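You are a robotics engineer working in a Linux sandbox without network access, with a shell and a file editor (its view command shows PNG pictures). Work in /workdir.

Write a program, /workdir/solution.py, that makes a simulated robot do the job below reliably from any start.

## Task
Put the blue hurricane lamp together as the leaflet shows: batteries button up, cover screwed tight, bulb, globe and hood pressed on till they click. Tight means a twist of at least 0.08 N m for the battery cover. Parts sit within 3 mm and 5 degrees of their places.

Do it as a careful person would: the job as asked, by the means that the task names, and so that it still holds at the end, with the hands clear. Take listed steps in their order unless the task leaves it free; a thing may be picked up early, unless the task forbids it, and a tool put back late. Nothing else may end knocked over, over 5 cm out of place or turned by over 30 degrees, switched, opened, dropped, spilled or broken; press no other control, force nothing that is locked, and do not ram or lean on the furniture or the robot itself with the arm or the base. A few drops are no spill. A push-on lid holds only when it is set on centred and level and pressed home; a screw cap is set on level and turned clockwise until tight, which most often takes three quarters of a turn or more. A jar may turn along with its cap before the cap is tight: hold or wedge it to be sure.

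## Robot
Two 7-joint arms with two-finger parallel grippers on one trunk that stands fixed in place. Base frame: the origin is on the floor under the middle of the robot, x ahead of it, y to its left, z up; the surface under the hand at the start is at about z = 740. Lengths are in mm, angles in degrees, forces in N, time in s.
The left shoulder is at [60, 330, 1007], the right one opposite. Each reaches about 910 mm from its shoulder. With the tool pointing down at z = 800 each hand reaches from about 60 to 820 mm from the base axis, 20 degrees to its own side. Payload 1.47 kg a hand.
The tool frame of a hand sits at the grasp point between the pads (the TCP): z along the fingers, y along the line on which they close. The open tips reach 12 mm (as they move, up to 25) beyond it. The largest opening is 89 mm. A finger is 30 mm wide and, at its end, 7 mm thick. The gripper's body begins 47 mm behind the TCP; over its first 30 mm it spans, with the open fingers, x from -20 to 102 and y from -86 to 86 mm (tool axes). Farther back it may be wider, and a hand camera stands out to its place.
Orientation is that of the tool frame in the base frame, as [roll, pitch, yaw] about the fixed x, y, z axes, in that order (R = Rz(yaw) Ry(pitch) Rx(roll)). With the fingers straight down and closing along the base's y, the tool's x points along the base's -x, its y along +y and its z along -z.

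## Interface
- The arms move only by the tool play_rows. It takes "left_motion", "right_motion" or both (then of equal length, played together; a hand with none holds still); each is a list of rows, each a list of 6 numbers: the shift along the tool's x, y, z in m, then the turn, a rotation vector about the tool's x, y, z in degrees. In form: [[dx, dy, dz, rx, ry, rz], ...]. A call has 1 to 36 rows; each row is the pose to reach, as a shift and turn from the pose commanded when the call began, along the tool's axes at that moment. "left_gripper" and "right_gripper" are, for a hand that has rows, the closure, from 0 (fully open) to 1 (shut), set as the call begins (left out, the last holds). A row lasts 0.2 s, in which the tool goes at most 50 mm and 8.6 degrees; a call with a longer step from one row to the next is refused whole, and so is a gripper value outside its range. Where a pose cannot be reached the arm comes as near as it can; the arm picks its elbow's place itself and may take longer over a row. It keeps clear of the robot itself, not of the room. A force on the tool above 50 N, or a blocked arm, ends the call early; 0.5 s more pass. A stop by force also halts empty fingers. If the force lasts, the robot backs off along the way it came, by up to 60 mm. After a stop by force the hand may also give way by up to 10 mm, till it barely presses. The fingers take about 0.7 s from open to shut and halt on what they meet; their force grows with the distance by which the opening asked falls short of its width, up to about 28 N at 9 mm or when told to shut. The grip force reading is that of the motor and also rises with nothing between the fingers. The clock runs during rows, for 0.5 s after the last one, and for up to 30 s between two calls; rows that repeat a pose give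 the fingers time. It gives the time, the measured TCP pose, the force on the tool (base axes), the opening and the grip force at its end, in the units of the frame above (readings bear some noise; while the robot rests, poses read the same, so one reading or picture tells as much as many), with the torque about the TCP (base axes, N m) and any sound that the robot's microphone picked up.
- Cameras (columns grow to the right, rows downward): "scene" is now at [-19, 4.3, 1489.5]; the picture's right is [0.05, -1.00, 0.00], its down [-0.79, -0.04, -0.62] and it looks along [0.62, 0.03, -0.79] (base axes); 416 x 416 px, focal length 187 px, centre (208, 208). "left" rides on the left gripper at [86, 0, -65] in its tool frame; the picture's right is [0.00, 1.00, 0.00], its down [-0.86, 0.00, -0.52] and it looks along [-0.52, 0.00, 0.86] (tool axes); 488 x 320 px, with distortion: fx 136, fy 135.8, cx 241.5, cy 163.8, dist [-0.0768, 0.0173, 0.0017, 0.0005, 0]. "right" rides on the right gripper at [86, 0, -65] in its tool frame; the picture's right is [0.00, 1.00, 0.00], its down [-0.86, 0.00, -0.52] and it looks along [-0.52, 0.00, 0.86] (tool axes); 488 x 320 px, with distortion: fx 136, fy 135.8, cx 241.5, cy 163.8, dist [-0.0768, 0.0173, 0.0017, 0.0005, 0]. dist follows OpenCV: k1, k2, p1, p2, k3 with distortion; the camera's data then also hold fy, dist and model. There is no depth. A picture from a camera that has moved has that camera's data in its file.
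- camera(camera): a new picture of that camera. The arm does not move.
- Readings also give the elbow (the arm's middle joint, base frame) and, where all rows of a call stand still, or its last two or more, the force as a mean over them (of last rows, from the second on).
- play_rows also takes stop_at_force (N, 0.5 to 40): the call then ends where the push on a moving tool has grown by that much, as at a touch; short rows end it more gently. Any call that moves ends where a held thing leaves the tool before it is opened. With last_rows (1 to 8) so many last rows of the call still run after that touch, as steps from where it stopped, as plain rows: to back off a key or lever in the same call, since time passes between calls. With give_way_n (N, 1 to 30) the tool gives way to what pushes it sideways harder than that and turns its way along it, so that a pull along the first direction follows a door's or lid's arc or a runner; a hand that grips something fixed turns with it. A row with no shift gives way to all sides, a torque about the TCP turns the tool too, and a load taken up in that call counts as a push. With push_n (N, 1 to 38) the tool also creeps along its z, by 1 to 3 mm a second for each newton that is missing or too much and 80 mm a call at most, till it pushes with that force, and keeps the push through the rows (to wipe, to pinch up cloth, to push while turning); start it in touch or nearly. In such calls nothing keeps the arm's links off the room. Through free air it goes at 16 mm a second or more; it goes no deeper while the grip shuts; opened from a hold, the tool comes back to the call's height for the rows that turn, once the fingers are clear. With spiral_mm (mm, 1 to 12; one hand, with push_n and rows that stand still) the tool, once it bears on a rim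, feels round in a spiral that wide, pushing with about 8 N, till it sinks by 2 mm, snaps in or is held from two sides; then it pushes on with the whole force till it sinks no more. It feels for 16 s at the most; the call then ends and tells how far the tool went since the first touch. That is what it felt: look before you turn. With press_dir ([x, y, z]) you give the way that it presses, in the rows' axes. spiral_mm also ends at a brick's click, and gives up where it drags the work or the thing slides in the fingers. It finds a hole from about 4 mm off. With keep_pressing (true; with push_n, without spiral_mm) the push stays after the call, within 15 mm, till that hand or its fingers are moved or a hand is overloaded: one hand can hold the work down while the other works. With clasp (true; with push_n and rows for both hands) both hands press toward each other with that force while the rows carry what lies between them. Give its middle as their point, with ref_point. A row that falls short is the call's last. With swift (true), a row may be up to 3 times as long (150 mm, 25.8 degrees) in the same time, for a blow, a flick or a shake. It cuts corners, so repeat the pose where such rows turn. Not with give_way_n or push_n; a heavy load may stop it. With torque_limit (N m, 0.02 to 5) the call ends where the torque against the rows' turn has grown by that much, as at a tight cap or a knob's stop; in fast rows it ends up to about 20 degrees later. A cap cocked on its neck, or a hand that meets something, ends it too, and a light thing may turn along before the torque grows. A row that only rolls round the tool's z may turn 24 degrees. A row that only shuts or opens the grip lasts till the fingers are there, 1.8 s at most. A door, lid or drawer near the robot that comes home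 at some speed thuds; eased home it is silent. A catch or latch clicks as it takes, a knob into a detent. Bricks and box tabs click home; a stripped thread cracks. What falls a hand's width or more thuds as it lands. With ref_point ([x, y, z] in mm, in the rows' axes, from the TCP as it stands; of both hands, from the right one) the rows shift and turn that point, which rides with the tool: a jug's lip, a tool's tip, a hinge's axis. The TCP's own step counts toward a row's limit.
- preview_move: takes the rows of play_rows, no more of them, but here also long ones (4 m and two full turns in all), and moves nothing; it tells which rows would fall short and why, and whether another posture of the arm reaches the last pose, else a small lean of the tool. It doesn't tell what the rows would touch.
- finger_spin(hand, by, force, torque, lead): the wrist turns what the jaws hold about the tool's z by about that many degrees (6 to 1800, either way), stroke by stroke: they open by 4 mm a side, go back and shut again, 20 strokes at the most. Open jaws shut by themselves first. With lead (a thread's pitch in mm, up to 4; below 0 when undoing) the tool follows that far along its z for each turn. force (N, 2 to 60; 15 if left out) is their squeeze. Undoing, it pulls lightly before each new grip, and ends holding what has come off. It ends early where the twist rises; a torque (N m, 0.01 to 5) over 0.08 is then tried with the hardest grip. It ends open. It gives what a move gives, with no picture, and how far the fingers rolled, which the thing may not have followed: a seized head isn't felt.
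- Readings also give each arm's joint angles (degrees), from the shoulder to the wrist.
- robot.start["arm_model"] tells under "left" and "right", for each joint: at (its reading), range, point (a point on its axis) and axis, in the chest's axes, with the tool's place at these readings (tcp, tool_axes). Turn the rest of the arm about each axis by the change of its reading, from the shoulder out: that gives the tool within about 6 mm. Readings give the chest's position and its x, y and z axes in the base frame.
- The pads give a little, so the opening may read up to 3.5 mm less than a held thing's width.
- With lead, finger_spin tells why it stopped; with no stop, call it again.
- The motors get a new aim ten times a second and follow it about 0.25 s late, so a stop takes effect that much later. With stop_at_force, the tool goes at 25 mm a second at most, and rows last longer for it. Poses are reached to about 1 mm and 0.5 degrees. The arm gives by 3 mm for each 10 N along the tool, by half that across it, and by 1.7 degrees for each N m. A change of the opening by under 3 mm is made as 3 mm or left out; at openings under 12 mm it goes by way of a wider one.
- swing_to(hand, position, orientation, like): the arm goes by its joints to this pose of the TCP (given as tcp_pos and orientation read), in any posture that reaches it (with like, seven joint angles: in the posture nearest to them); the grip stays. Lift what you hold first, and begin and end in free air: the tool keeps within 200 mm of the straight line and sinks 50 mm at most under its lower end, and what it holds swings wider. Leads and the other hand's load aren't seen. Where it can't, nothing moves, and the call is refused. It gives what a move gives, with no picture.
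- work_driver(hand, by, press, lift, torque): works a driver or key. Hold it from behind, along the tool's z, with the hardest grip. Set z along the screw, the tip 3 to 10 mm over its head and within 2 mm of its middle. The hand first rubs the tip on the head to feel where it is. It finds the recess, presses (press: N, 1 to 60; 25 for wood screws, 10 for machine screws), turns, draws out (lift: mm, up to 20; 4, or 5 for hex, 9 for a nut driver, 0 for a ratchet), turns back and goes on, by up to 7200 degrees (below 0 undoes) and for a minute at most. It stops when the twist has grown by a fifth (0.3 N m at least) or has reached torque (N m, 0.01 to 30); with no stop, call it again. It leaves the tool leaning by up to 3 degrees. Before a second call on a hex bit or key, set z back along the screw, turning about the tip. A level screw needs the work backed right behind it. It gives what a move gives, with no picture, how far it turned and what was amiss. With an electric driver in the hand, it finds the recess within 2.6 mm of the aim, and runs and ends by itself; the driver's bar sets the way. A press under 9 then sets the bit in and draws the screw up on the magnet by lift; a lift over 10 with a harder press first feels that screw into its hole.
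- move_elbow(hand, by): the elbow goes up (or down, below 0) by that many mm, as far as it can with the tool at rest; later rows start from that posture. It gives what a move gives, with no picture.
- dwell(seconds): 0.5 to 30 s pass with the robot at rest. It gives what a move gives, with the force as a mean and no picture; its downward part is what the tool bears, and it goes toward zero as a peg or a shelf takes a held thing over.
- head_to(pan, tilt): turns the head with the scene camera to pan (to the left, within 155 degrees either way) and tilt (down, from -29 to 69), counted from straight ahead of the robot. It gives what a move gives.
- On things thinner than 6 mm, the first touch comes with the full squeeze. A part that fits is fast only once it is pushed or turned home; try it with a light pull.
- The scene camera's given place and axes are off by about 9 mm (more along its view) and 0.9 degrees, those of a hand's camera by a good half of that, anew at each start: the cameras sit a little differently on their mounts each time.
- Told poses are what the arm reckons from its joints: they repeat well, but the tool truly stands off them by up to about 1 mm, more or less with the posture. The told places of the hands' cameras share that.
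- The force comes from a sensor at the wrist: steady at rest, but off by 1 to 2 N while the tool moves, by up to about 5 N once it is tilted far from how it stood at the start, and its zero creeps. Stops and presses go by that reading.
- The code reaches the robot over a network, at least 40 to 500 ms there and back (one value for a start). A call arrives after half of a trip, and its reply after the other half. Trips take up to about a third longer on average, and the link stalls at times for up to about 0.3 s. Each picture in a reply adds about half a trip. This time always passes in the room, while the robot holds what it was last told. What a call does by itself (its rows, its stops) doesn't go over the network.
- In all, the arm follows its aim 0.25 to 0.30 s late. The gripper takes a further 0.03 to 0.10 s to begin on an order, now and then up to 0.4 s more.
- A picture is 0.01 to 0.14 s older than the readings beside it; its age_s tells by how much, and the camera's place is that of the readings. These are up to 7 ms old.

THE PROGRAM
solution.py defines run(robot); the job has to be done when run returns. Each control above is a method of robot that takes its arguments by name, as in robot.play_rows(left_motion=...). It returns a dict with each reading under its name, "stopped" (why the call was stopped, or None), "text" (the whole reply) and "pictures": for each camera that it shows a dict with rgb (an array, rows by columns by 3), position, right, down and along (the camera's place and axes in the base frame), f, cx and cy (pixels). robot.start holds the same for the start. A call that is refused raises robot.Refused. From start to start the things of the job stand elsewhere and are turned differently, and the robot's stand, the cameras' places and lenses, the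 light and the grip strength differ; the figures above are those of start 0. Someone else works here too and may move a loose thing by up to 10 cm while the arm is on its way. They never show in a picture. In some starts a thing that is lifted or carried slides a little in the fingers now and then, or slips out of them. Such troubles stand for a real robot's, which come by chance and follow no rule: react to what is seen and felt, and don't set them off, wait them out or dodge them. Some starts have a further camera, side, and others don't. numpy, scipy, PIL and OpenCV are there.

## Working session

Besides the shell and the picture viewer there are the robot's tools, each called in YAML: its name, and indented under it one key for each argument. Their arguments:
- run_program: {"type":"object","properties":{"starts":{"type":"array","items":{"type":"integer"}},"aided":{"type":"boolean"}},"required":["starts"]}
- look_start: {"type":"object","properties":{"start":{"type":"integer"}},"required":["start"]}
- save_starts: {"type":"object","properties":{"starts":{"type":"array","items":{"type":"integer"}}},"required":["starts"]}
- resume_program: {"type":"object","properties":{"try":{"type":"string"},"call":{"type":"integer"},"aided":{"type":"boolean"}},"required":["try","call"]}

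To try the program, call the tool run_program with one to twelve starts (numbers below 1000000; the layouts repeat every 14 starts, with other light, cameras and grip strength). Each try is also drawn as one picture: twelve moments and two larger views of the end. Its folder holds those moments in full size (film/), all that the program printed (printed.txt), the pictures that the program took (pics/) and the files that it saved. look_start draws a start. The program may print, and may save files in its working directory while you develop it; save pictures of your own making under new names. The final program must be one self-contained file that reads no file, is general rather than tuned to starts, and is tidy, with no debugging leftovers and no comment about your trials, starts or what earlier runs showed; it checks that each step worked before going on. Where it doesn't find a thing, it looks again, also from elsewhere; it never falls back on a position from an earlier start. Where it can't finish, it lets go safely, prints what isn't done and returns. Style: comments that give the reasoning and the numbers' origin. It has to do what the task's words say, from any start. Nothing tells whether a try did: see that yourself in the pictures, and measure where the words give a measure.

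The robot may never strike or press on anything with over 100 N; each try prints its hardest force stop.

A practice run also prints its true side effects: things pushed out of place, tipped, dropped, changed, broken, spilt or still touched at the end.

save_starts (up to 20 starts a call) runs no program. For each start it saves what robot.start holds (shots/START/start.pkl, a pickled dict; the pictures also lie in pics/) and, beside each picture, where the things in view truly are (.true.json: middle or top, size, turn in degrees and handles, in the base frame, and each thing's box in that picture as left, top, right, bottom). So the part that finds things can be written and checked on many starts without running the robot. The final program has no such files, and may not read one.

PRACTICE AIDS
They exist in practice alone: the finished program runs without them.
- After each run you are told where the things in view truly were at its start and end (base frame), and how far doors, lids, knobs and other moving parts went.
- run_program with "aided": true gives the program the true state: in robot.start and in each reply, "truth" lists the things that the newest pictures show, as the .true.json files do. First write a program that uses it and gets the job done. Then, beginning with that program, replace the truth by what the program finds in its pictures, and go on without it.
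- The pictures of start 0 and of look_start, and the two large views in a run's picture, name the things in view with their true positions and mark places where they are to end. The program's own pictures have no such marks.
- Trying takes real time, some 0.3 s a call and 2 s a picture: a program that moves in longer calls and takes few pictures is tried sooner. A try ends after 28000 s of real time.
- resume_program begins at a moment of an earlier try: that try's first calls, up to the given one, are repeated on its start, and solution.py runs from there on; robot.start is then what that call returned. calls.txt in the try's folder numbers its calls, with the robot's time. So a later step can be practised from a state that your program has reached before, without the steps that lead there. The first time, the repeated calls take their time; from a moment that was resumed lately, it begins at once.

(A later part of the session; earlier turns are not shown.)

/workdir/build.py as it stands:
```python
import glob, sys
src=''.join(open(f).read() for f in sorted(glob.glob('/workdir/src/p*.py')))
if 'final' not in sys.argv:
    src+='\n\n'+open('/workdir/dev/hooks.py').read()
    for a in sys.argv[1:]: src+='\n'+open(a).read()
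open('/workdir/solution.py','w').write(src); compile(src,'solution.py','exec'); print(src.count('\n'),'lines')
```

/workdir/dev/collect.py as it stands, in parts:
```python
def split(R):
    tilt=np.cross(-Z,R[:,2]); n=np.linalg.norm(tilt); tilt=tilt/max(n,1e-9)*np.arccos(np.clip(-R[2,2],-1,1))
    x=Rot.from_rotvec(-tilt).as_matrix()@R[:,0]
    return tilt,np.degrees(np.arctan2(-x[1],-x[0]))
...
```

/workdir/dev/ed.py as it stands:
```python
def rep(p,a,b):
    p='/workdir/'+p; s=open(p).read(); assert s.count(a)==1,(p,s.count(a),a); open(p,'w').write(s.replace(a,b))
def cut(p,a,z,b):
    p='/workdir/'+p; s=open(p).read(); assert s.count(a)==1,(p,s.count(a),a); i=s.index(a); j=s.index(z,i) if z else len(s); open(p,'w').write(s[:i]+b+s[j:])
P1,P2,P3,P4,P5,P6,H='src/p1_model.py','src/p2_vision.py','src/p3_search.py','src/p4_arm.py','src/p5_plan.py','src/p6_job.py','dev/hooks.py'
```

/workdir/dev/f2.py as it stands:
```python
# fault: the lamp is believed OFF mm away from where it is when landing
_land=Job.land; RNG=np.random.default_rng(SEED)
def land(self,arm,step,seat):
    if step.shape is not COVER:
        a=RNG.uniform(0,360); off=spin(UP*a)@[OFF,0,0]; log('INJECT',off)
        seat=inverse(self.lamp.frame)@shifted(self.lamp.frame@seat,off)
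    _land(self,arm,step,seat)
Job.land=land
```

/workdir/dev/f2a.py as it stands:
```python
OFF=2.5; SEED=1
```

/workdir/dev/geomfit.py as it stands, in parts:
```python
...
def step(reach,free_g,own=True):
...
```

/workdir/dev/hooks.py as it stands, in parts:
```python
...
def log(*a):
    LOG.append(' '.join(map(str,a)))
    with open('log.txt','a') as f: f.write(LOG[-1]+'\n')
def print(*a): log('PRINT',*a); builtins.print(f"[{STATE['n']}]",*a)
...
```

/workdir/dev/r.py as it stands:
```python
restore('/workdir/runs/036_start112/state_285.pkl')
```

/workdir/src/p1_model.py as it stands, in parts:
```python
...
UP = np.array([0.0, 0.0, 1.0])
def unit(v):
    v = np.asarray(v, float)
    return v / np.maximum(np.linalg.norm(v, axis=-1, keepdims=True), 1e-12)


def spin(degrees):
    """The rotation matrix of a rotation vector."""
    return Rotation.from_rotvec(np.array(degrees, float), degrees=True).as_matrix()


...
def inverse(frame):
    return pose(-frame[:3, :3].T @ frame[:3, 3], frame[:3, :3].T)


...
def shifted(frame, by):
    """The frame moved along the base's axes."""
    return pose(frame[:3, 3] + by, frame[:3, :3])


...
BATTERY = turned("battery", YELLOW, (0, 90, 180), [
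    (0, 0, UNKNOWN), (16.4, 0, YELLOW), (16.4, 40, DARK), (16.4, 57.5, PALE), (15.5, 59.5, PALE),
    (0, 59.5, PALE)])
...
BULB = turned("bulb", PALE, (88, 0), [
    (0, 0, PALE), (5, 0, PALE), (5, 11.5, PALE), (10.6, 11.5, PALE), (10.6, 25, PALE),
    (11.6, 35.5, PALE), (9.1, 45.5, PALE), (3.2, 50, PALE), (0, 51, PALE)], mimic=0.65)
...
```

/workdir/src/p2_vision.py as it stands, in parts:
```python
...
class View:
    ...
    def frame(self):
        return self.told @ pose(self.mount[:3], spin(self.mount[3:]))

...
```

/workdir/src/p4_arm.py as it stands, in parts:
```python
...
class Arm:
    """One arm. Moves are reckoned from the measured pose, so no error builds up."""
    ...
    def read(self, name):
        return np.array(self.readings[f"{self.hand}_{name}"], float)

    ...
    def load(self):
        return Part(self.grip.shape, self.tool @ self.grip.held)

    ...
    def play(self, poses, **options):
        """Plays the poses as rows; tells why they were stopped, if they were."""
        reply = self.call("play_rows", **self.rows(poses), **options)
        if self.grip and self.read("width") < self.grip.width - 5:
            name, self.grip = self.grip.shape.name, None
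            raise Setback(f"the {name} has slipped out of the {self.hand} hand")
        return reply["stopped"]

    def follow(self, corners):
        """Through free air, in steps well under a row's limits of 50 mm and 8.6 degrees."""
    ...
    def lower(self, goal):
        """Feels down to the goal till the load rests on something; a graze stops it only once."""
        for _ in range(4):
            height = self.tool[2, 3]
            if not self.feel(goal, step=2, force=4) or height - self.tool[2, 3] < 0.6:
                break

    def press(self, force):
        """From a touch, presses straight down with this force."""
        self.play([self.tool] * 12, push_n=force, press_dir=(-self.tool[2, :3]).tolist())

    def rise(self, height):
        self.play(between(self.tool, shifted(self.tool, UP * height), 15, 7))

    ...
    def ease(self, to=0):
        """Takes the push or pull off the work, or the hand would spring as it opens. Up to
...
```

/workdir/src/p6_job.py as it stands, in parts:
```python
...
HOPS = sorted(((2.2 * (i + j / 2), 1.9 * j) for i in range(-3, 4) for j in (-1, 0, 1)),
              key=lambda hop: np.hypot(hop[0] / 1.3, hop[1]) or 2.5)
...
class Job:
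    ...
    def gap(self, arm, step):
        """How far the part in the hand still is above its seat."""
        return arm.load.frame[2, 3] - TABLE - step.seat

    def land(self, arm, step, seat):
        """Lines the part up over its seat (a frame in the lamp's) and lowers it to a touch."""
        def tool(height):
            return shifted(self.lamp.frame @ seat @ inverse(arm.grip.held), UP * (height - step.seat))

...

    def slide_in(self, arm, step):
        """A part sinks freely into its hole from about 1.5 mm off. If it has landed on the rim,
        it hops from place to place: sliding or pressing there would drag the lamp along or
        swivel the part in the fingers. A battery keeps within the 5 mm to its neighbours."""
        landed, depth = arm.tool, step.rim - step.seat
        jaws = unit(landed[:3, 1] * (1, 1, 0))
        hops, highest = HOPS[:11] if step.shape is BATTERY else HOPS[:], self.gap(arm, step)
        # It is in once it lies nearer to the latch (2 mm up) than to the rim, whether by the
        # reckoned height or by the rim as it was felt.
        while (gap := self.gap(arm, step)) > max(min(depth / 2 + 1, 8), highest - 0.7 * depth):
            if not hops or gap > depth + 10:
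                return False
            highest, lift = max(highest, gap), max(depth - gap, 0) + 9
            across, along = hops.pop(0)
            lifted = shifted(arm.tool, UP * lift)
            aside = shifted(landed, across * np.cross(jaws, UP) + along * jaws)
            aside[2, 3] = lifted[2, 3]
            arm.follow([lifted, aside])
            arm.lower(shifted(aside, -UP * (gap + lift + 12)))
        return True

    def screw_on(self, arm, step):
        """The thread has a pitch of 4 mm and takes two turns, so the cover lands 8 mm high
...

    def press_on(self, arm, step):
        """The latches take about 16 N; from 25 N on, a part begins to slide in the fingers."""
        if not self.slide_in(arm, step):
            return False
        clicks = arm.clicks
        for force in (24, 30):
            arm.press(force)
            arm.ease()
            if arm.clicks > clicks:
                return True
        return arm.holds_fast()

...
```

```bash
cd /workdir; python3 - <<'E'
import re
L=open('runs/038_start112/log.txt').read().split('\n'); o=[]
for i,l in enumerate(L):
    if l.startswith(('CHOOSE','INJECT','FASTEN','PRINT')) or (l.startswith(('  sight base','  held')) ):
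        if o: print('   ',' '.join(o)); o=[]
        print(re.sub(' mount.*| TRUEHELD.*','',l)[:150])
    elif 'stopped in row' in l and 'stopped in row' not in L[i+1]:
        o.append(re.search(r'at (\[.*?\])',l)[1])
E
```

```text
CHOOSE bulb right grip 0 cost 0.6+1.3 pick [405.7 126.3 771.6] tw -42 put [520.1  77.3 867. ] tw 86 0.1s
  held bulb moved [0.1 0.  0.1] [-0.  -0.1  0.1] agree 0.62 err [-0.2 -1.4 -0.1] at [423, 132, 791] y-51 tilt 87/88
INJECT [-2.5 -0.2  0. ]
  sight base moved [-4.6  6.2  0. ] 3.8 agree 0.81 err [-2.1  2.4  0. ] at [534, 70, 760] y-160 tilt 0/0
  held bulb moved [0. 0. 0.] [0. 0. 0.] agree 0.30 err [-0.1 -0.2  1.1] at [534, 66, 921] y138 tilt 1/0
  sight base moved [-0.1 -0.7  0. ] 8.2 agree 0.68 err [-2.3  1.8  0. ] at [534, 70, 760] y-160 tilt 0/0
  held bulb moved [0. 0. 0.] [0. 0. 0.] agree 0.33 err [0.7 0.4 1.1] at [529, 72, 872] y142 tilt 1/0
    [511.3  78.2 877.8] [509.9  79.5 878. ] [512.6  77.1 877.9] [511.3  81.1 877.9] [509.6  76.8 877.8] [512.7  80.  877.7] [511.9  76.2 877.8] [511.2  77.7 877.5] [509.1  81.5 877.8] [507.2  77.6 877.7] [515.5  78.5 877.5] [513.1  75.1 877.8] [507.5  79.8 877.8] [515.6  76.2 877.5] [507.4  82.8 877.8] [504.8  78.6 877.6] [517.8  77.4 867.2]
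FASTEN bulb gap 10.6 -> -0.0 True
FASTEN bulb gap 10.6 -> -1.7 True
CHOOSE globe left grip 0 cost 2.9+1.2 pick [592.5 201.9 778.5] tw 109 put [535.4  80.9 870.7] tw 76 0.1s
  held globe moved [ 1.6  0.2 -0.4] [-0.  1.  0.] agree 0.78 err [-0.2  0.8  0.9] at [592, 216, 808] y176 tilt 90/91
INJECT [ 2.4 -0.8  0. ]
  sight base moved [ 4.2 -0.   0. ] 2.2 agree 0.85 err [1.  1.8 0. ] at [535, 70, 760] y-160 tilt 0/0
  held globe moved [1.3 0.3 0.9] [-0.2  0.9  0.2] agree 0.49 err [ 0.2 -0.3 -1.3] at [534, 70, 937] y84 tilt 1/1
  sight base moved [-0.5  0.2 -0. ] 0.4 agree 0.69 err [0.4 2.  0. ] at [535, 70, 760] y-160 tilt 0/0
  held globe moved [-1.2 -0.1 -0.4] [ 0.1 -1.2 -0.1] agree 0.52 err [ 0.   0.8 -0.6] at [539, 71, 876] y86 tilt 1/1
    [540.8  79.5 878.6] [541.9  81.8 878.6] [540.5  77.7 878.4] [543.1  80.  878.6] [539.   80.9 878.5] [542.5  78.  878.5] [538.3  79.2 878.2] [541.2  79.4 878.2] [543.5  81.8 878.6] [540.5  83.3 878.3] [540.7  76.1 878.3] [538.4  77.1 878.5] [542.1  83.7 878.4] [539.5  75.7 878.2] [544.6  84.1 878.5] [541.3  85.  878.6] [541.   74.  878.5] [537.2  74.4 878.4] [543.2  85.9 878.3] [539.1  73.2 878.5] [541.6  87.2 878.4] [540.4  72.  878.2]
FASTEN globe gap 6.7 -> 6.3 False
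FASTEN globe gap 6.7 -> 6.3 False
PRINT The globe has not gone home.
INJECT [1.5 2.  0. ]
  sight base moved [ 0.4 -0.3 -0. ] 2.5 agree 0.85 err [0.8 1.7 0. ] at [535, 70, 760] y-160 tilt 0/0
  held globe moved [0.9 0.  0.2] [ 0.   0.6 -0.1] agree 0.52 err [ 0.4  1.2 -0.9] at [536, 73, 938] y86 tilt 0/1
  sight base moved [-0.1 -0.2 -0. ] 1.0 agree 0.67 err [0.7 1.4 0. ] at [535, 70, 760] y-160 tilt 0/0
  held globe moved [-0.9 -0.  -0.7] [ 0. -1. -0.] agree 0.53 err [ 1.3  1.3 -0.1] at [536, 73, 876] y88 tilt 1/1
    [539.5  81.8 878.3] [540.   84.2 878.4] [539.   79.3 878.4] [541.3  82.9 878.4] [538.5  83.6 878.3] [541.1  79.6 878.6] [537.8  81.9 878.5] [539.2  81.7 878.4] [542.5  84.1 878.4] [538.2  85.5 878.4] [541.2  78.3 878.4] [537.   79.  878.7] [540.8  85.8 878.5] [538.6  78.2 878.3] [543.   85.8 878.7] [539.3  87.3 878.6] [539.9  76.6 878.4] [536.2  77.3 878.6] [541.1  88.  878.6] [538.   75.9 878.6] [539.6  89.1 878.5] [539.3  74.2 878.4]
FASTEN globe gap 6.6 -> 6.7 False
FASTEN globe gap 6.6 -> 6.7 False
PRINT The globe has not gone home.
PRINT Setback: the globe won't go home.
  held globe moved [3.4 0.1 2.1] [-0.1 -0.2  0.1] agree 0.58 err [-0.9 -0.5 -1.1] at [390, 42, 854] y-90 tilt 1/0
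    [388.7  34.3 801.7]
CHOOSE globe left grip 3 cost 0.1+0.0 pick [390.5  42.5 813.2] tw 26 put [534.5  69.9 886.7] tw 13 0.2s
  held globe moved [-0.7 -0.   0.1] [ 0.2 -1.1  0. ] agree 0.62 err [ 1.4  0.2 -0. ] at [391, 41, 823] y-90 tilt 0/1
INJECT [ 2.4 -0.8  0. ]
  sight base moved [ 1.9 -0.6  0. ] -0.9 agree 0.79 err [ 1.5 -0.7  0. ] at [535, 70, 760] y-160 tilt 0/0
  held globe moved [-0.3 -0.   0.4] [ 0.2 -0.2  0. ] agree 0.67 err [ 0.8 -1.3 -0.2] at [536, 70, 938] y-121 tilt 2/1
  sight base moved [-0.4 -0.6  0. ] -1.9 agree 0.86 err [ 1.  -1.3  0. ] at [535, 70, 760] y-160 tilt 0/0
  held globe moved [1.7 0.1 0.2] [ 0.   1.8 -0. ] agree 0.68 err [ 0.6 -0.9 -0.5] at [538, 69, 875] y-121 tilt 2/2
    [539.2  68.2 894.1] [540.2  65.9 894. ] [538.1  70.  894.2] [538.7  66.1 894.1] [541.2  68.2 894.3] [537.1  68.3 893.7] [539.7  69.8 894.3] [539.7  68.7 894.5] [540.3  63.5 894.2] [542.5  67.4 894. ] [535.5  69.2 893.3] [538.5  72.4 894.3] [542.4  64.6 894. ] [536.1  71.2 894. ] [541.7  63.2 894.3] [544.3  65.  894. ] [534.4  71.5 893.9] [536.8  73.5 894. ] [543.6  62.8 894.1] [535.2  72.6 894. ] [545.4  64.8 894.2] [533.1  72.6 893.8]
FASTEN globe gap 6.8 -> 6.5 False
FASTEN globe gap 6.8 -> 6.5 False
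PRINT The globe has not gone home.
INJECT [-0.9  2.3  0. ]
  sight base moved [ 0.3 -0.   0. ] -1.1 agree 0.79 err [ 1.3 -1.4  0. ] at [535, 70, 760] y-160 tilt 0/0
  held globe moved [-1.8  0.2  0.8] [-0.1 -2.1 -0. ] agree 0.61 err [ 0.9 -0.8 -1. ] at [534, 72, 937] y-123 tilt 1/2
  sight base moved [-0.1 -0.3  0. ] -1.8 agree 0.86 err [ 1.2 -1.7  0. ] at [535, 70, 760] y-160 tilt 0/0
  held globe moved [ 1.2 -0.1 -1. ] [0.3 0.9 0. ] agree 0.67 err [ 1.2 -1.7 -0.5] at [535, 72, 876] y-124 tilt 2/1
    [535.1  71.4 894.1] [536.7  69.5 888.7]
FASTEN globe gap 7.0 -> 1.6 True
FASTEN globe gap 7.0 -> -0.4 True
CHOOSE hood right grip 3 cost 0.3+0.3 pick [ 665.8 -109.8  792.5] tw -6 put [532.1  65.  943.5] tw -1 0.1s
  held hood moved [ 0.3  0.  -1.8] [-0.  -1.1 -0. ] agree 0.79 err [-0.1  0.   1.2] at [671, -109, 804] y119 tilt 0/1
INJECT [-2.2  1.2  0. ]
  sight base moved [0. 0. 0.] 0.0 agree 0.63 err [ 1.2 -1.7  0. ] at [535, 70, 760] y-160 tilt 0/0
  held hood moved [ 0.5 -0.   0.1] [0.1 0.7 0.1] agree 0.77 err [0.6 0.6 1.8] at [533, 69, 982] y142 tilt 1/1
  sight base moved [0.1 0.9 0. ] 0.4 agree 0.66 err [ 1.3 -0.8  0. ] at [535, 70, 760] y-160 tilt 0/0
  held hood moved [-0.6 -0.5 -0.2] [0.8 0.7 0.4] agree 0.75 err [ 1.7 -0.7  1.6] at [478, 25, 982] y140 tilt 3/2
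  sight base moved [0. 0. 0.] 0.0 agree 0.74 err [ 1.3 -0.8  0. ] at [535, 70, 760] y-160 tilt 0/0
  held hood moved [ 0.  -0.4 -0.5] [ 0.8 -0.3  0.4] agree 0.75 err [ 1.4 -0.3  1.9] at [533, 70, 934] y141 tilt 1/1
    [530.   68.7 951. ] [531.6  70.2 950.9] [528.4  66.7 950.9] [532.2  67.9 944.4]
FASTEN hood gap 9.8 -> 3.2 True
FASTEN hood gap 9.8 -> 1.2 True
PRINT The lamp is put together.
```

```bash
cd /workdir; ls runs/038_start112/state*; cat > dev/f3.py <<'E'
def put_on(self,arm,step,frame):
    seat0=inverse(self.lamp.frame)@frame
    for k in range(12):
        off=spin(UP*(k*60+30*(k>5)))@[2.5,0,0]
        seat=inverse(self.lamp.frame)@shifted(self.lamp.frame@seat0,off)
        self.land(arm,step,seat); g0=self.gap(arm,step); t0=arm.tool[:3,3]
        if k<6:
            arm.play([arm.tool]*12,push_n=8,press_dir=(-arm.tool[2,:3]).tolist(),spiral_mm=5); arm.ease()
            log('TRIAL spiral',off,f'{g0:.1f} -> {self.gap(arm,step):.1f}',arm.tool[:3,3]-t0)
        else:
            for it in range(6):
                if self.gap(arm,step)<4.2: break
                arm.rise(5); arm.play([arm.tool]*2); m0=arm.read('moment'); f0=arm.read('mean force'); ld=arm.load.frame[:3,3]-arm.tool[:3,3]
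                arm.lower(shifted(arm.tool,-12*UP)); arm.rise(-4); arm.play([arm.tool]*2); m=(arm.read('moment')-m0)*1000; f=arm.read('mean force')-f0
                m=m-np.cross(ld,f); c=np.array([-m[1],m[0],0])/f[2]
                log('TRIAL  contact',c,f,f'gap {self.gap(arm,step):.1f}')
                arm.ease(); a=shifted(arm.tool,6*UP); arm.follow([a,shifted(a,-1.7*unit(c))]); arm.lower(shifted(arm.tool,-20*UP))
            log('TRIAL moment',off,f'{g0:.1f} -> {self.gap(arm,step):.1f}',arm.tool[:3,3]-t0)
    raise SystemExit
Job.put_on=put_on
E
grep -n "CHOOSE globe" -B2 runs/038_start112/log.txt | cut -c1-50 | head -3
```

```text
runs/038_start112/state_287.pkl
runs/038_start112/state_362.pkl
runs/038_start112/state_534.pkl
runs/038_start112/state_667.pkl
87-#362 766.9 r swing_to [] at [ 380.  -330.5 1089
88-  preview left 18 every row is in reach
89:CHOOSE globe left grip 0 cost 2.9+1.2 pick [592
```

```bash
cd /workdir; grep -n "^36[0-4] " runs/038_start112/calls.txt; echo "restore('/workdir/runs/038_start112/state_362.pkl')" > dev/r.py; sed -i 's/raise SystemExit/self.to_do=[]/' dev/f3.py; python3 build.py dev/r.py dev/f3.py
```

```text
360:360 758.1 s play_rows
361:361 762.9 s play_rows
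362:362 766.9 s swing_to
363:363 767.3 s preview_move
364:364 768.7 s play_rows
1479 lines
```

resume_program:
  try: "038_start112"
  call: 362
  aided: true

```text
start 112: the program ran to its end; ended at 1355 s after 399 calls; force stops 0; side effects: lamp globe is still touched; picture: runs/039_start112/film.png
truly, at the start (base frame, mm): lamp base middle [535.0, 66.0, 760.0], turned -145.0 degrees; yellow battery middle [353.0, 275.0, 770.0], turned -63.0 degrees; yellow battery middle [627.0, 339.0, 770.0], turned -43.0 degrees; yellow battery middle [489.0, 260.0, 770.0], turned 31.0 degrees; battery cover middle [468.0, -112.0, 773.0], turned -151.0 degrees; lamp bulb middle [423.0, 132.0, 751.0], turned -55.0 degrees; lamp globe middle [590.0, 216.0, 769.0], turned 7.0 degrees; lamp hood middle [671.0, -108.0, 763.0], turned 119.0 degrees; driftwood stick middle [600.0, 565.0, 747.0], turned -2.0 degrees; driftwood stick middle [620.0, 625.0, 747.0], turned -2.0 degrees; driftwood stick middle [590.0, 505.0, 747.0], turned 1.0 degrees
truly, at the end (base frame, mm): lamp base middle [534.0, 71.0, 760.0], turned -161.0 degrees; battery cover middle [534.0, 71.0, 803.0], turned -142.0 degrees; lamp globe middle [380.0, 471.0, 1054.0], turned -70.0 degrees; lamp hood middle [671.0, -108.0, 763.0], turned 119.0 degrees; driftwood stick middle [590.0, 505.0, 747.0], turned 1.0 degrees; driftwood stick middle [600.0, 565.0, 747.0], turned -2.0 degrees; driftwood stick middle [620.0, 625.0, 747.0], turned -2.0 degrees
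[761] The lamp is put together.
761 calls, clock 1354.4, real 315s
```

```bash
cd /workdir; grep "TRIAL\|sight base\|held\|Error" runs/039_start112/log.txt | sed 's/ mount.*//; s/TRUEHELD.*//; s/moved.*err/err/' | cut -c1-140
```

```text
  held globe err [0.2 0.4 1. ] at [590, 217, 802] y99 tilt 86/87 
  sight base err [0.8 1.9 0. ] at [535, 70, 760] y-160 tilt 0/0
  held globe err [ 0.1  0.4 -1.4] at [532, 65, 936] y83 tilt 3/2 
  sight base err [0.2 1.1 0. ] at [535, 70, 760] y-160 tilt 0/0
  held globe err [ 0.3  0.5 -0.7] at [538, 71, 876] y84 tilt 1/1 
#385 808.8 l play_rows [12, 8, 5] at [542.4  89.6 876.8] F [0.2 0.1 1.6] w 55.9 j [-25  33  43 106  25  59  66] el 1233 ['the left tool went
TRIAL spiral [2.5 0.  0. ] 6.4 -> 1.3 [-2.8  0.  -5.2]
  sight base err [0.8 1.6 0. ] at [535, 70, 760] y-160 tilt 0/0
  held globe err [ 1.   0.3 -1.2] at [535, 72, 938] y82 tilt 0/1 
  sight base err [0.3 1.  0. ] at [535, 70, 760] y-160 tilt 0/0
  held globe err [ 1.2  1.9 -0.2] at [538, 75, 870] y83 tilt 2/1 
#396 829.1 l play_rows [12, 8, 5] at [541.7  86.6 883.7] F [0.4 0.  0.4] w 55.9 j [-24  33  41 104  27  62  64] el 1231 ['the left tool went
TRIAL spiral [1.3 2.2 0. ] 9.2 -> 3.6 [-2.1 -2.9 -5.9]
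  sight base err [0.8 1.6 0. ] at [535, 70, 760] y-160 tilt 0/0
  held globe err [ 0.8  0.6 -1.2] at [533, 73, 935] y81 tilt 1/2 
  sight base err [0.7 1.1 0. ] at [535, 70, 760] y-160 tilt 0/0
  held globe err [1.1 1.1 0.5] at [533, 74, 875] y82 tilt 1/1 
#407 849.7 l play_rows [12, 8, 5] at [544.3  86.8 883.6] F [-0.9 -0.3  0.8] w 55.9 j [-22  35  39 101  27  65  63] el 1225 ['the left tool w
TRIAL spiral [-1.2  2.2  0. ] 7.3 -> 1.7 [ 2.8 -1.8 -5.8]
  sight base err [1.1 1.6 0. ] at [535, 70, 760] y-160 tilt 0/0
  held globe err [ 0.5  0.4 -1.2] at [532, 70, 937] y79 tilt 0/1 
  sight base err [1.1 1.  0. ] at [535, 70, 760] y-160 tilt 0/0
  held globe err [2.  2.  0.4] at [532, 71, 876] y80 tilt 1/2 
#418 874.0 l play_rows [12, 8, 5] at [544.8  86.3 884. ] F [-0.7 -0.5  1.4] w 55.9 j [-19  35  36  99  26  68  62] el 1223 ['the left tool w
TRIAL spiral [-2.5  0.   0. ] 8.3 -> 2.3 [ 4.8  1.3 -6.3]
  sight base err [1.4 1.3 0. ] at [535, 70, 760] y-160 tilt 0/0
  held globe err [ 0.8  0.5 -1.1] at [533, 66, 936] y78 tilt 0/1 
  sight base err [1.3 1.3 0. ] at [535, 70, 760] y-160 tilt 0/0
  held globe err [ 1.3  0.3 -0.8] at [534, 69, 876] y79 tilt 1/1 
#429 898.1 l play_rows [12, 8, 5] at [540.9  89.2 883.9] F [-0.4 -0.1  1.1] w 55.9 j [-19  32  35 102  29  66  60] el 1232 ['the left tool w
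TRIAL spiral [-1.3 -2.2  0. ] 6.2 -> 1.2 [-1.1  3.9 -5.1]
  sight base err [1.8 1.  0. ] at [533, 72, 760] y-160 tilt 0/0
  held globe err [ 1.3 -0.4 -0.8] at [536, 69, 937] y77 tilt 0/1 
  sight base err [1.1 0.9 0. ] at [533, 72, 760] y-160 tilt 0/0
  held globe err [0.9 0.8 0.2] at [535, 70, 875] y78 tilt 1/1 
#440 919.2 l play_rows [12, 8, 5] at [540.6  87.6 884.1] F [-0.1 -0.1  0.7] w 55.9 j [-17  31  33 102  29  66  60] el 1235 ['the left tool w
TRIAL spiral [ 1.3 -2.2  0. ] 6.8 -> 1.5 [-2.4  0.7 -5.2]
  sight base err [2.  1.3 0. ] at [533, 72, 760] y-161 tilt 0/0
  held globe err [ 1.3 -0.  -0.9] at [535, 74, 937] y77 tilt 0/0 
  sight base err [1.5 0.8 0. ] at [533, 72, 760] y-161 tilt 0/0
  held globe err [ 0.9  0.2 -0.2] at [536, 74, 876] y77 tilt 1/0 
TRIAL  contact [ 7.4 28.9  0. ] [-2.   1.   8.7] gap 6.4
TRIAL  contact [21.4 20.4  0. ] [-2.6  1.2  8.7] gap 6.6
TRIAL  contact [ 16.8 -14.    0. ] [-1.6  1.8  8.5] gap 6.3
TRIAL  contact [-23.6  11.7   0. ] [-0.8  0.7  7.8] gap 6.5
TRIAL moment [2.2 1.3 0. ] 6.7 -> 0.9 [-2.1 -2.8 -5.8]
  sight base err [2.  2.1 0. ] at [533, 71, 760] y-161 tilt 0/0
  held globe err [ 1.1  0.  -1.1] at [533, 75, 938] y76 tilt 0/0 
  sight base err [1.8 1.6 0. ] at [533, 71, 760] y-161 tilt 0/0
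  held globe err [1.7 0.9 0.5] at [534, 75, 875] y78 tilt 0/1 
TRIAL  contact [-23.4  14.4   0. ] [-2.1  1.4  9.1] gap 6.5
TRIAL  contact [-10.3  23.9   0. ] [-1.8  0.8  8.6] gap 6.7
TRIAL  contact [ 9.5 13.7  0. ] [-2.4  1.3  8.9] gap 6.3
TRIAL  contact [  6.7 -28.2   0. ] [-1.4  2.3  7.8] gap 6.5
TRIAL  contact [16.7 16.6  0. ] [-2.7  1.4  8.9] gap 6.2
TRIAL moment [0.  2.5 0. ] 6.6 -> 1.4 [ 0.1 -3.7 -5.2]
  sight base err [1.4 1.9 0. ] at [534, 71, 760] y-161 tilt 0/0
  held globe err [ 0.6  0.3 -0.9] at [531, 73, 937] y77 tilt 1/2 
  sight base err [1.1 1.4 0. ] at [534, 71, 760] y-161 tilt 0/0
  held globe err [ 1.4  0.2 -0.4] at [532, 74, 876] y77 tilt 1/1 
TRIAL  contact [ 3.7 31.8  0. ] [-2.2  0.7  8.7] gap 6.7
TRIAL  contact [-18.4  18.3   0. ] [-1.6  0.8  8.6] gap 6.7
TRIAL  contact [-6.7  8.4  0. ] [-0.   1.7 10.6] gap 1.1
TRIAL  contact [ -2.8 -20.6   0. ] [-2.2  1.9  8.5] gap 6.7
TRIAL moment [-2.2  1.2  0. ] 6.9 -> 1.4 [ 1.9 -2.3 -5.5]
  sight base err [1.6 1.6 0. ] at [534, 71, 760] y-161 tilt 0/0
  held globe err [ 1.5  0.3 -1.4] at [532, 71, 932] y76 tilt 2/2 
  sight base err [1.3 1.1 0. ] at [534, 71, 760] y-161 tilt 0/0
  held globe err [2.1 1.3 0.2] at [532, 71, 876] y77 tilt 0/1 
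TRIAL  contact [-19.7 -15.1   0. ] [-1.2  1.4  8.7] gap 7.6
TRIAL moment [-2.2 -1.2  0. ] 8.0 -> 2.3 [ 1.3  1.3 -5.7]
  sight base err [1.6 1.4 0. ] at [534, 71, 760] y-161 tilt 0/0
  held globe err [ 1.3  0.1 -1.6] at [533, 68, 937] y79 tilt 2/2 
  sight base err [1.5 1.4 0. ] at [534, 71, 760] y-161 tilt 0/0
  held globe err [ 1.8  0.8 -0.5] at [534, 70, 876] y81 tilt 0/1 
TRIAL  contact [ -7.1 -28.9   0. ] [-1.1  1.6  8.5] gap 6.9
TRIAL  contact [26.7 -8.6  0. ] [-2.9  1.9  8.8] gap 6.7
TRIAL moment [-0.  -2.5  0. ] 6.9 -> 1.1 [-1.   1.6 -5.8]
  sight base err [1.7 1.4 0. ] at [534, 71, 760] y-161 tilt 0/0
  held globe err [ 1.1  0.9 -0.9] at [536, 69, 937] y81 tilt 1/1 
  sight base err [ 1.4  1.4 -0. ] at [534, 71, 760] y-161 tilt 0/0
  held globe err [1.5 1.9 0.6] at [537, 71, 875] y82 tilt 0/1 
TRIAL  contact [ 12.4 -21.8   0. ] [-1.7  1.9  8.3] gap 7.6
TRIAL  contact [25.4  9.   0. ] [-2.8  1.5  8.6] gap 6.9
TRIAL  contact [-2.1 -9.   0. ] [-1.5  0.7 11.2] gap 1.3
TRIAL  contact [14.8  8.8  0. ] [-2.4  1.4  8.6] gap 6.9
TRIAL  contact [-26.4   8.9   0. ] [-0.6  0.6  7.9] gap 6.9
TRIAL  contact [ -7.8 -18.9   0. ] [-1.1  0.1  8. ] gap 1.5
TRIAL moment [ 2.2 -1.2  0. ] 7.4 -> 6.9 [-0.3  3.7 -0.4]
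```

```bash
cd /workdir; cat > dev/e.py <<'E'
from ed import *
cut(P6,'''    def slide_in(''','''            if not hops or''','''    def slide_in(self, arm, step):
        """A battery or the bulb's pin sinks freely into its hole from about 1.5 mm off. From the
        rim it hops from place to place, since sliding would drag the base along or swivel the
        bulb in the fingers. A battery keeps within the 5 mm to its neighbours."""
        landed, depth = arm.tool, step.rim - step.seat
        jaws = unit(landed[:3, 1] * (1, 1, 0))
        hops, highest = HOPS[:11] if step.shape is BATTERY else HOPS[:], self.gap(arm, step)
        # Rims lie 11 mm or more over the seats, a latch holds a part 2 mm over it. Between the
        # two lies the mark for being in; the rim as it was felt is a second one.
        while (gap := self.gap(arm, step)) > max(7, highest - 0.7 * depth):
''')
cut(P6,'''    def press_on(''','''        clicks = arm.clicks''','''    def press_on(self, arm, step):
        """The latches take about 16 N; from 25 N on, a part begins to slide in the fingers."""
        gap, depth = self.gap(arm, step), step.rim - step.seat
        if gap > depth + 10 or step.shape is BULB and not self.slide_in(arm, step):
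            return False
        # A light spiral takes the globe or the hood off the rim; a firm push there would tip
        # them in the fingers. Within the seat it would only drag the lamp about.
        if step.shape is not BULB and gap > depth / 2 + 1:
            arm.press(8, spiral_mm=5)
''')
rep(P4,'''    def press(self, force):''','''    def press(self, force, **options):''')
rep(P4,'''.tolist())

    def rise''','''.tolist(), **options)

    def rise''')
E
cd dev && python3 e.py && cd ..
echo "restore('/workdir/runs/036_start112/state_285.pkl')" > dev/r.py; echo "OFF=2.5; SEED=2" > dev/f2a.py; python3 build.py dev/r.py dev/f2a.py dev/f2.py
```

```text
1474 lines
```

resume_program:
  try: "036_start112"
  call: 285
  aided: true

```text
start 112: the program ran to its end; ended at 886 s after 147 calls; force stops 0; side effects: none; picture: runs/040_start112/film.png
truly, at the start (base frame, mm): lamp base middle [535.0, 66.0, 760.0], turned -145.0 degrees; yellow battery middle [353.0, 275.0, 770.0], turned -63.0 degrees; yellow battery middle [627.0, 339.0, 770.0], turned -43.0 degrees; yellow battery middle [489.0, 260.0, 770.0], turned 31.0 degrees; battery cover middle [468.0, -112.0, 773.0], turned -151.0 degrees; lamp bulb middle [423.0, 132.0, 751.0], turned -55.0 degrees; lamp globe middle [590.0, 216.0, 769.0], turned 7.0 degrees; lamp hood middle [671.0, -108.0, 763.0], turned 119.0 degrees; driftwood stick middle [600.0, 565.0, 747.0], turned -2.0 degrees; driftwood stick middle [620.0, 625.0, 747.0], turned -2.0 degrees; driftwood stick middle [590.0, 505.0, 747.0], turned 1.0 degrees
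truly, at the end (base frame, mm): lamp base middle [535.0, 70.0, 760.0], turned -160.0 degrees; battery cover middle [535.0, 70.0, 803.0], turned -141.0 degrees; lamp bulb middle [535.0, 70.0, 850.0], turned 150.0 degrees; lamp globe middle [535.0, 70.0, 856.0], turned 85.0 degrees; lamp hood middle [535.0, 70.0, 914.0], turned 143.0 degrees; driftwood stick middle [590.0, 505.0, 747.0], turned 1.0 degrees; driftwood stick middle [600.0, 565.0, 747.0], turned -2.0 degrees; driftwood stick middle [620.0, 625.0, 747.0], turned -2.0 degrees
[432] The lamp is put together.
432 calls, clock 885.8, real 119s
```

```bash
cd /workdir; grep "INJECT\|FASTEN\|first touch\|Error" runs/040_start112/log.txt | sed 's/ j \[.*el [0-9]*//' | cut -c1-180
```

```text
INJECT [-0.2  2.5  0. ]
FASTEN bulb gap 13.0 -> -0.5 True
FASTEN bulb gap 13.0 -> -2.2 True
INJECT [-0.7  2.4  0. ]
#387 812.2 l play_rows [12, 8, 5] at [537.5  79.6 872.1] F [0.2 0.  1.2] w 55.9 ['the left tool went since the first touch: [0.3, -2.5, -5.5]', 'stopped in row 12 (left hand): it s
FASTEN globe gap 6.6 -> -0.2 True
INJECT [ 1.  -2.3  0. ]
#422 869.0 r play_rows [12, 8, 5] at [530.7  65.2 944.7] F [-1.   0.3  1.3] w 33.6 ['the right tool went since the first touch: [-0.1, 1.4, -6.4]', 'stopped in row 12 (right hand):
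FASTEN hood gap 9.5 -> 1.5 True
```

```bash
cd /workdir; cat > dev/e.py <<'E'
from ed import *
rep(P6,'''            arm.lower(shifted(aside, -UP * (gap + lift + 12)))
        return True
''','''            arm.lower(shifted(aside, -UP * (gap + lift + 12)))
        # The wells' floor is 7 mm over the table: a battery that gets lower has missed the base.
        return step.shape is not BATTERY or gap > -4
''')
E
cd dev && python3 e.py && cd .. && cat > dev/f4.py <<'E'
_c2=Arm.call; ONCE=[1]
def call2(self,control,**k):
    if control=='finger_spin' and ONCE: ONCE.pop(); k['by']=300
    return _c2(self,control,**k)
Arm.call=call2
_adv=Job.advance
def adv(self):
    _adv(self)
    if len(self.to_do)<4: self.to_do=[]
Job.advance=adv
E
echo "restore('/workdir/runs/036_start112/state_260.pkl')" > dev/r.py; python3 build.py dev/r.py dev/f4.py
```

```text
1475 lines
```

resume_program:
  try: "036_start112"
  call: 260
  aided: true

```text
start 112: the program ran to its end; ended at 2123 s after 690 calls; force stops 0; side effects: none; picture: runs/041_start112/film.png
truly, at the start (base frame, mm): lamp base middle [535.0, 66.0, 760.0], turned -145.0 degrees; yellow battery middle [353.0, 275.0, 770.0], turned -63.0 degrees; yellow battery middle [627.0, 339.0, 770.0], turned -43.0 degrees; yellow battery middle [489.0, 260.0, 770.0], turned 31.0 degrees; battery cover middle [468.0, -112.0, 773.0], turned -151.0 degrees; lamp bulb middle [423.0, 132.0, 751.0], turned -55.0 degrees; lamp globe middle [590.0, 216.0, 769.0], turned 7.0 degrees; lamp hood middle [671.0, -108.0, 763.0], turned 119.0 degrees; driftwood stick middle [600.0, 565.0, 747.0], turned -2.0 degrees; driftwood stick middle [620.0, 625.0, 747.0], turned -2.0 degrees; driftwood stick middle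 [590.0, 505.0, 747.0], turned 1.0 degrees
truly, at the end (base frame, mm): lamp base middle [536.0, 66.0, 760.0], turned -145.0 degrees; yellow battery middle [544.0, 86.0, 777.0], turned -148.0 degrees; battery cover middle [542.0, 60.0, 809.0], turned -39.0 degrees; lamp bulb middle [423.0, 132.0, 751.0], turned -55.0 degrees; lamp globe middle [590.0, 216.0, 769.0], turned 7.0 degrees; lamp hood middle [671.0, -108.0, 763.0], turned 119.0 degrees; driftwood stick middle [590.0, 505.0, 747.0], turned 1.0 degrees; driftwood stick middle [600.0, 565.0, 747.0], turned -2.0 degrees; driftwood stick middle [620.0, 625.0, 747.0], turned -2.0 degrees
[285] The cover has not gone home.
[286] Setback: the cover has slipped out of the left hand.
[380] Setback: the lamp's base is not to be seen.
[474] Setback: the lamp's base is not to be seen.
[568] Setback: the lamp's base is not to be seen.
[662] Setback: the lamp's base is not to be seen.
[756] Setback: the lamp's base is not to be seen.
[850] Setback: the lamp's base is not to be seen.
[944] Setback: the lamp's base is not to be seen.
[950] Not done: cover, bulb, globe, hood
950 calls, clock 2122.7, real 764s
```

```bash
cd /workdir; grep -v "preview\|camera\|^    " runs/041_start112/log.txt | sed 's/ mount.*//; s/ j \[.*el [0-9]*//; s/the force on the tool changed.*//' | cut -c1-220 | sed -n '14,70p'
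```

```text
  held cover moved [-0.1  0.1  1. ] [0.1 0.4 0. ] agree 0.84 err [ 1.5 -1.  -1.2] at [532, 67, 874] y-132 tilt 0/1 TRUEHELD [-2.7 -0.  43.3]
#275 563.9 l play_rows [3] at [537.7  66.9 916.9] F [-0.2  0.  -1.3] w 30.7 
#276 566.6 l play_rows [10, 5] at [536.   66.4 869.6] F [-0.3  0.3 -1.2] w 30.7 
  sight base moved [-0.  -0.3  0. ] -0.6 agree 0.82 err [1.3 0.1 0. ] at [535, 66, 760] y-145 tilt 0/0
  held cover moved [1.3 0.1 0.8] [ 0.   1.7 -0. ] agree 0.83 err [ 1.5 -1.2 -1.7] at [534, 67, 826] y-123 tilt 0/2 TRUEHELD [-2.3 -0.4 43.6]
#278 568.5 l play_rows [2] at [539.   66.3 866.3] F [-0.1  0.1 -1.2] w 30.7 
#279 569.7 l play_rows [2] at [538.9  66.4 866.2] F [-0.2  0.1 -1.1] w 30.7 
#280 572.1 l play_rows [15, 4] at [537.9  65.7 855.1] F [-1.7 -1.3 -1.9] w 30.7 ["stopped in row 8 (left hand): 
#281 573.4 l play_rows [10, 4] at [537.9  65.7 855.1] F [-1.3 -0.5 -0.6] w 30.7 ["stopped in row 3 (left hand): 
#282 574.6 l play_rows [2] at [538.   65.7 855.1] F [-2.6 -0.8  0. ] w 30.7 
#283 593.9 l finger_spin [300, 30, 0.15, 4] at [535.8  66.5 853.1] F [ 0.  -0.2 -0.4] w 47.5 ['fingers rolled: 300.0', 'strokes: 3']
#284 620.5 l finger_spin [-390.0, 30, -4] at [536.8  64.7 859.2] F [-0.1 -0.2 -0.6] w 47.3 ['fingers rolled: -390.0', 'strokes: 3']
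#285 621.8 l play_rows [1, 1] at [535.7  65.3 859.6] F [-3.6  1.3  1.1] w 30.7 
FASTEN cover gap 6.8 -> 11.3 False
PRINT The cover has not gone home.
#286 623.4 l play_rows [19] at [538.2  64.9 906.7] F [ 0.3  0.2 -0.4] w 0.0 ['stopped in row 5 (left hand): the held thing left the tool; the commanded pose is now the measured one']
PRINT Setback: the cover has slipped out of the left hand.
#287 629.6 l play_rows [27] at [ 378.8  479.8 1089.2] F [ 0.   0.  -0.3] w 0.0 
#288 631.2 l swing_to [] at [ 380.4  480.1 1090.3] F [-0.1  0.  -0.1] w 0.0 
#289 633.2 l play_rows [1, 0.0] at [ 380.3  480.2 1090.3] F [-0.2  0.  -0.1] w 88.8 
#290 634.8 r play_rows [4] at [ 379.9 -330.1 1089.7] F [-0.2 -0.4  0.1] w 57.6 
#291 635.7 r swing_to [] at [ 379.9 -330.1 1089.7] F [-0.3 -0.4  0.2] w 57.6 
#292 637.1 r play_rows [1, 0.0] at [ 379.9 -330.1 1089.7] F [-0.3 -0.5  0.1] w 88.8 
#294 644.3 l play_rows [31] at [ 534.2  325.1 1060.6] F [ 0.   0.2 -0.4] w 88.8 
#295 645.7 l play_rows [3] at [ 540.4  320.  1059.9] F [-0.1  0.5 -0.2] w 88.8 
#298 651.1 l play_rows [20] at [ 610.2  170.8 1059.8] F [-0.1  0.1 -0.3] w 88.8 
#301 656.1 l play_rows [18] at [ 509.5   89.9 1059.6] F [-0.2  0.  -0.3] w 88.8 
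#304 659.4 l play_rows [9] at [ 560.2  250.5 1059.9] F [ 0.   0.1 -0.3] w 88.8 
#306 663.2 l play_rows [13] at [ 379.7  479.2 1091.1] F [ 0.1  0.1 -0.5] w 88.8 
#307 665.2 l swing_to [] at [ 380.1  479.8 1089.5] F [-0.1  0.  -0.3] w 88.8 
#309 671.8 r play_rows [28] at [ 540.9 -140.6 1060.8] F [-0.3 -0.3  0. ] w 88.8 
#312 676.9 r play_rows [18] at [ 609.3   10.3 1060.3] F [-0.3 -0.3  0. ] w 88.8 
#315 681.9 r play_rows [18] at [ 510.4   89.5 1059.6] F [ 0.1 -0.5  0.2] w 88.8 
#318 685.1 r play_rows [9] at [ 560.6  -69.4 1059.9] F [ 0.  -0.4  0.3] w 88.8 
#320 689.3 r play_rows [15] at [ 378.8 -330.2 1089.5] F [-0.2 -0.3  0.2] w 88.8 
#321 693.5 r swing_to [] at [ 380.1 -330.2 1090.3] F [-0.3 -0.2 -0.1] w 88.8 
#323 707.1 l play_rows [9] at [ 469.5  320.  1059.8] F [ 0.3  0.1 -0.4] w 88.8 
#326 711.6 l play_rows [15] at [ 540.   169.9 1060.4] F [-0.1  0.1 -0.3] w 88.8 
#329 716.1 l play_rows [15] at [ 440.2   90.7 1060.4] F [ 0.   0.1 -0.5] w 88.8 
#332 720.5 l play_rows [15] at [ 489.8  249.9 1060.3] F [ 0.   0.  -0.4] w 88.8 
#334 727.9 l play_rows [31] at [ 398.9  440.  1085.3] F [-0.1 -0.3 -0.6] w 88.8 
#335 730.3 l play_rows [8] at [ 380.2  480.3 1089.9] F [ 0.1 -0.1 -0.3] w 88.8 
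#336 731.6 l swing_to [] at [ 379.9  480.2 1090. ] F [ 0.2 -0.1 -0.3] w 88.8 
#338 734.8 r play_rows [11] at [ 469.2 -139.6 1059. ] F [ 0.  -0.7  0.1] w 88.8 
#341 739.1 r play_rows [15] at [ 540.7   10.1 1059.6] F [-0.4 -0.5  0.2] w 88.8 
#344 743.6 r play_rows [15] at [ 439.8   89.5 1060. ] F [-0.2 -0.3  0. ] w 88.8 
#347 747.6 r play_rows [13] at [ 489.7  -70.3 1059.9] F [-0.3 -0.3 -0.2] w 88.8 
#349 755.0 r play_rows [31] at [ 383.8 -320.3 1090.1] F [ 0.  -0.4  0.1] w 88.8 
#350 756.4 r play_rows [3] at [ 379.9 -329.5 1090.2] F [ 0.  -0.3  0.1] w 88.8 
#351 758.1 r swing_to [] at [ 379.9 -329.7 1090. ] F [ 0.2 -0.4  0.3] w 88.8 
#353 780.2 l play_rows [31] at [ 399.6  325.  1061.2] F [ 0.   0.3 -0.6] w 88.8 
#354 781.5 l play_rows [3] at [ 400.5  320.5 1059.6] F [ 0.1  0.2 -0.6] w 88.8 
#357 787.1 l play_rows [21] at [ 469.9  169.4 1060.4] F [ 0.   0.1 -0.5] w 88.8 
#360 792.1 l play_rows [18] at [ 370.2   90.  1060. ] F [-0.2 -0.1 -0.4] w 88.8 
#363 795.3 l play_rows [9] at [ 419.9  250.5 1060.6] F [-0.3 -0.2 -0.4] w 88.8 
#365 798.7 l play_rows [11] at [ 379.8  479.3 1090.7] F [ 0.  -0.1 -0.3] w 88.8 
#366 799.8 l swing_to [] at [ 379.6  479.8 1089.4] F [-0.3  0.1 -0.5] w 88.8 
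```

```bash
cd /workdir; ls; ls runs | tail -8; wc -l src/*.py; cat build.py
```

```text
build.py
dev
lg.sh
mont.py
pics
runs
shots
solution.py
src
start0
survey.py
view
xb.sh
034_start106
035_start103
036_start112
037_start112
038_start112
039_start112
040_start112
041_start112
  239 src/p1_model.py
  242 src/p2_vision.py
  163 src/p3_search.py
  190 src/p4_arm.py
  104 src/p5_plan.py
  424 src/p6_job.py
 1362 total
import glob, sys
src=''.join(open(f).read() for f in sorted(glob.glob('/workdir/src/p*.py')))
if 'final' not in sys.argv:
    src+='\n\n'+open('/workdir/dev/hooks.py').read()
    for a in sys.argv[1:]: src+='\n'+open(a).read()
open('/workdir/solution.py','w').write(src); compile(src,'solution.py','exec'); print(src.count('\n'),'lines')
```

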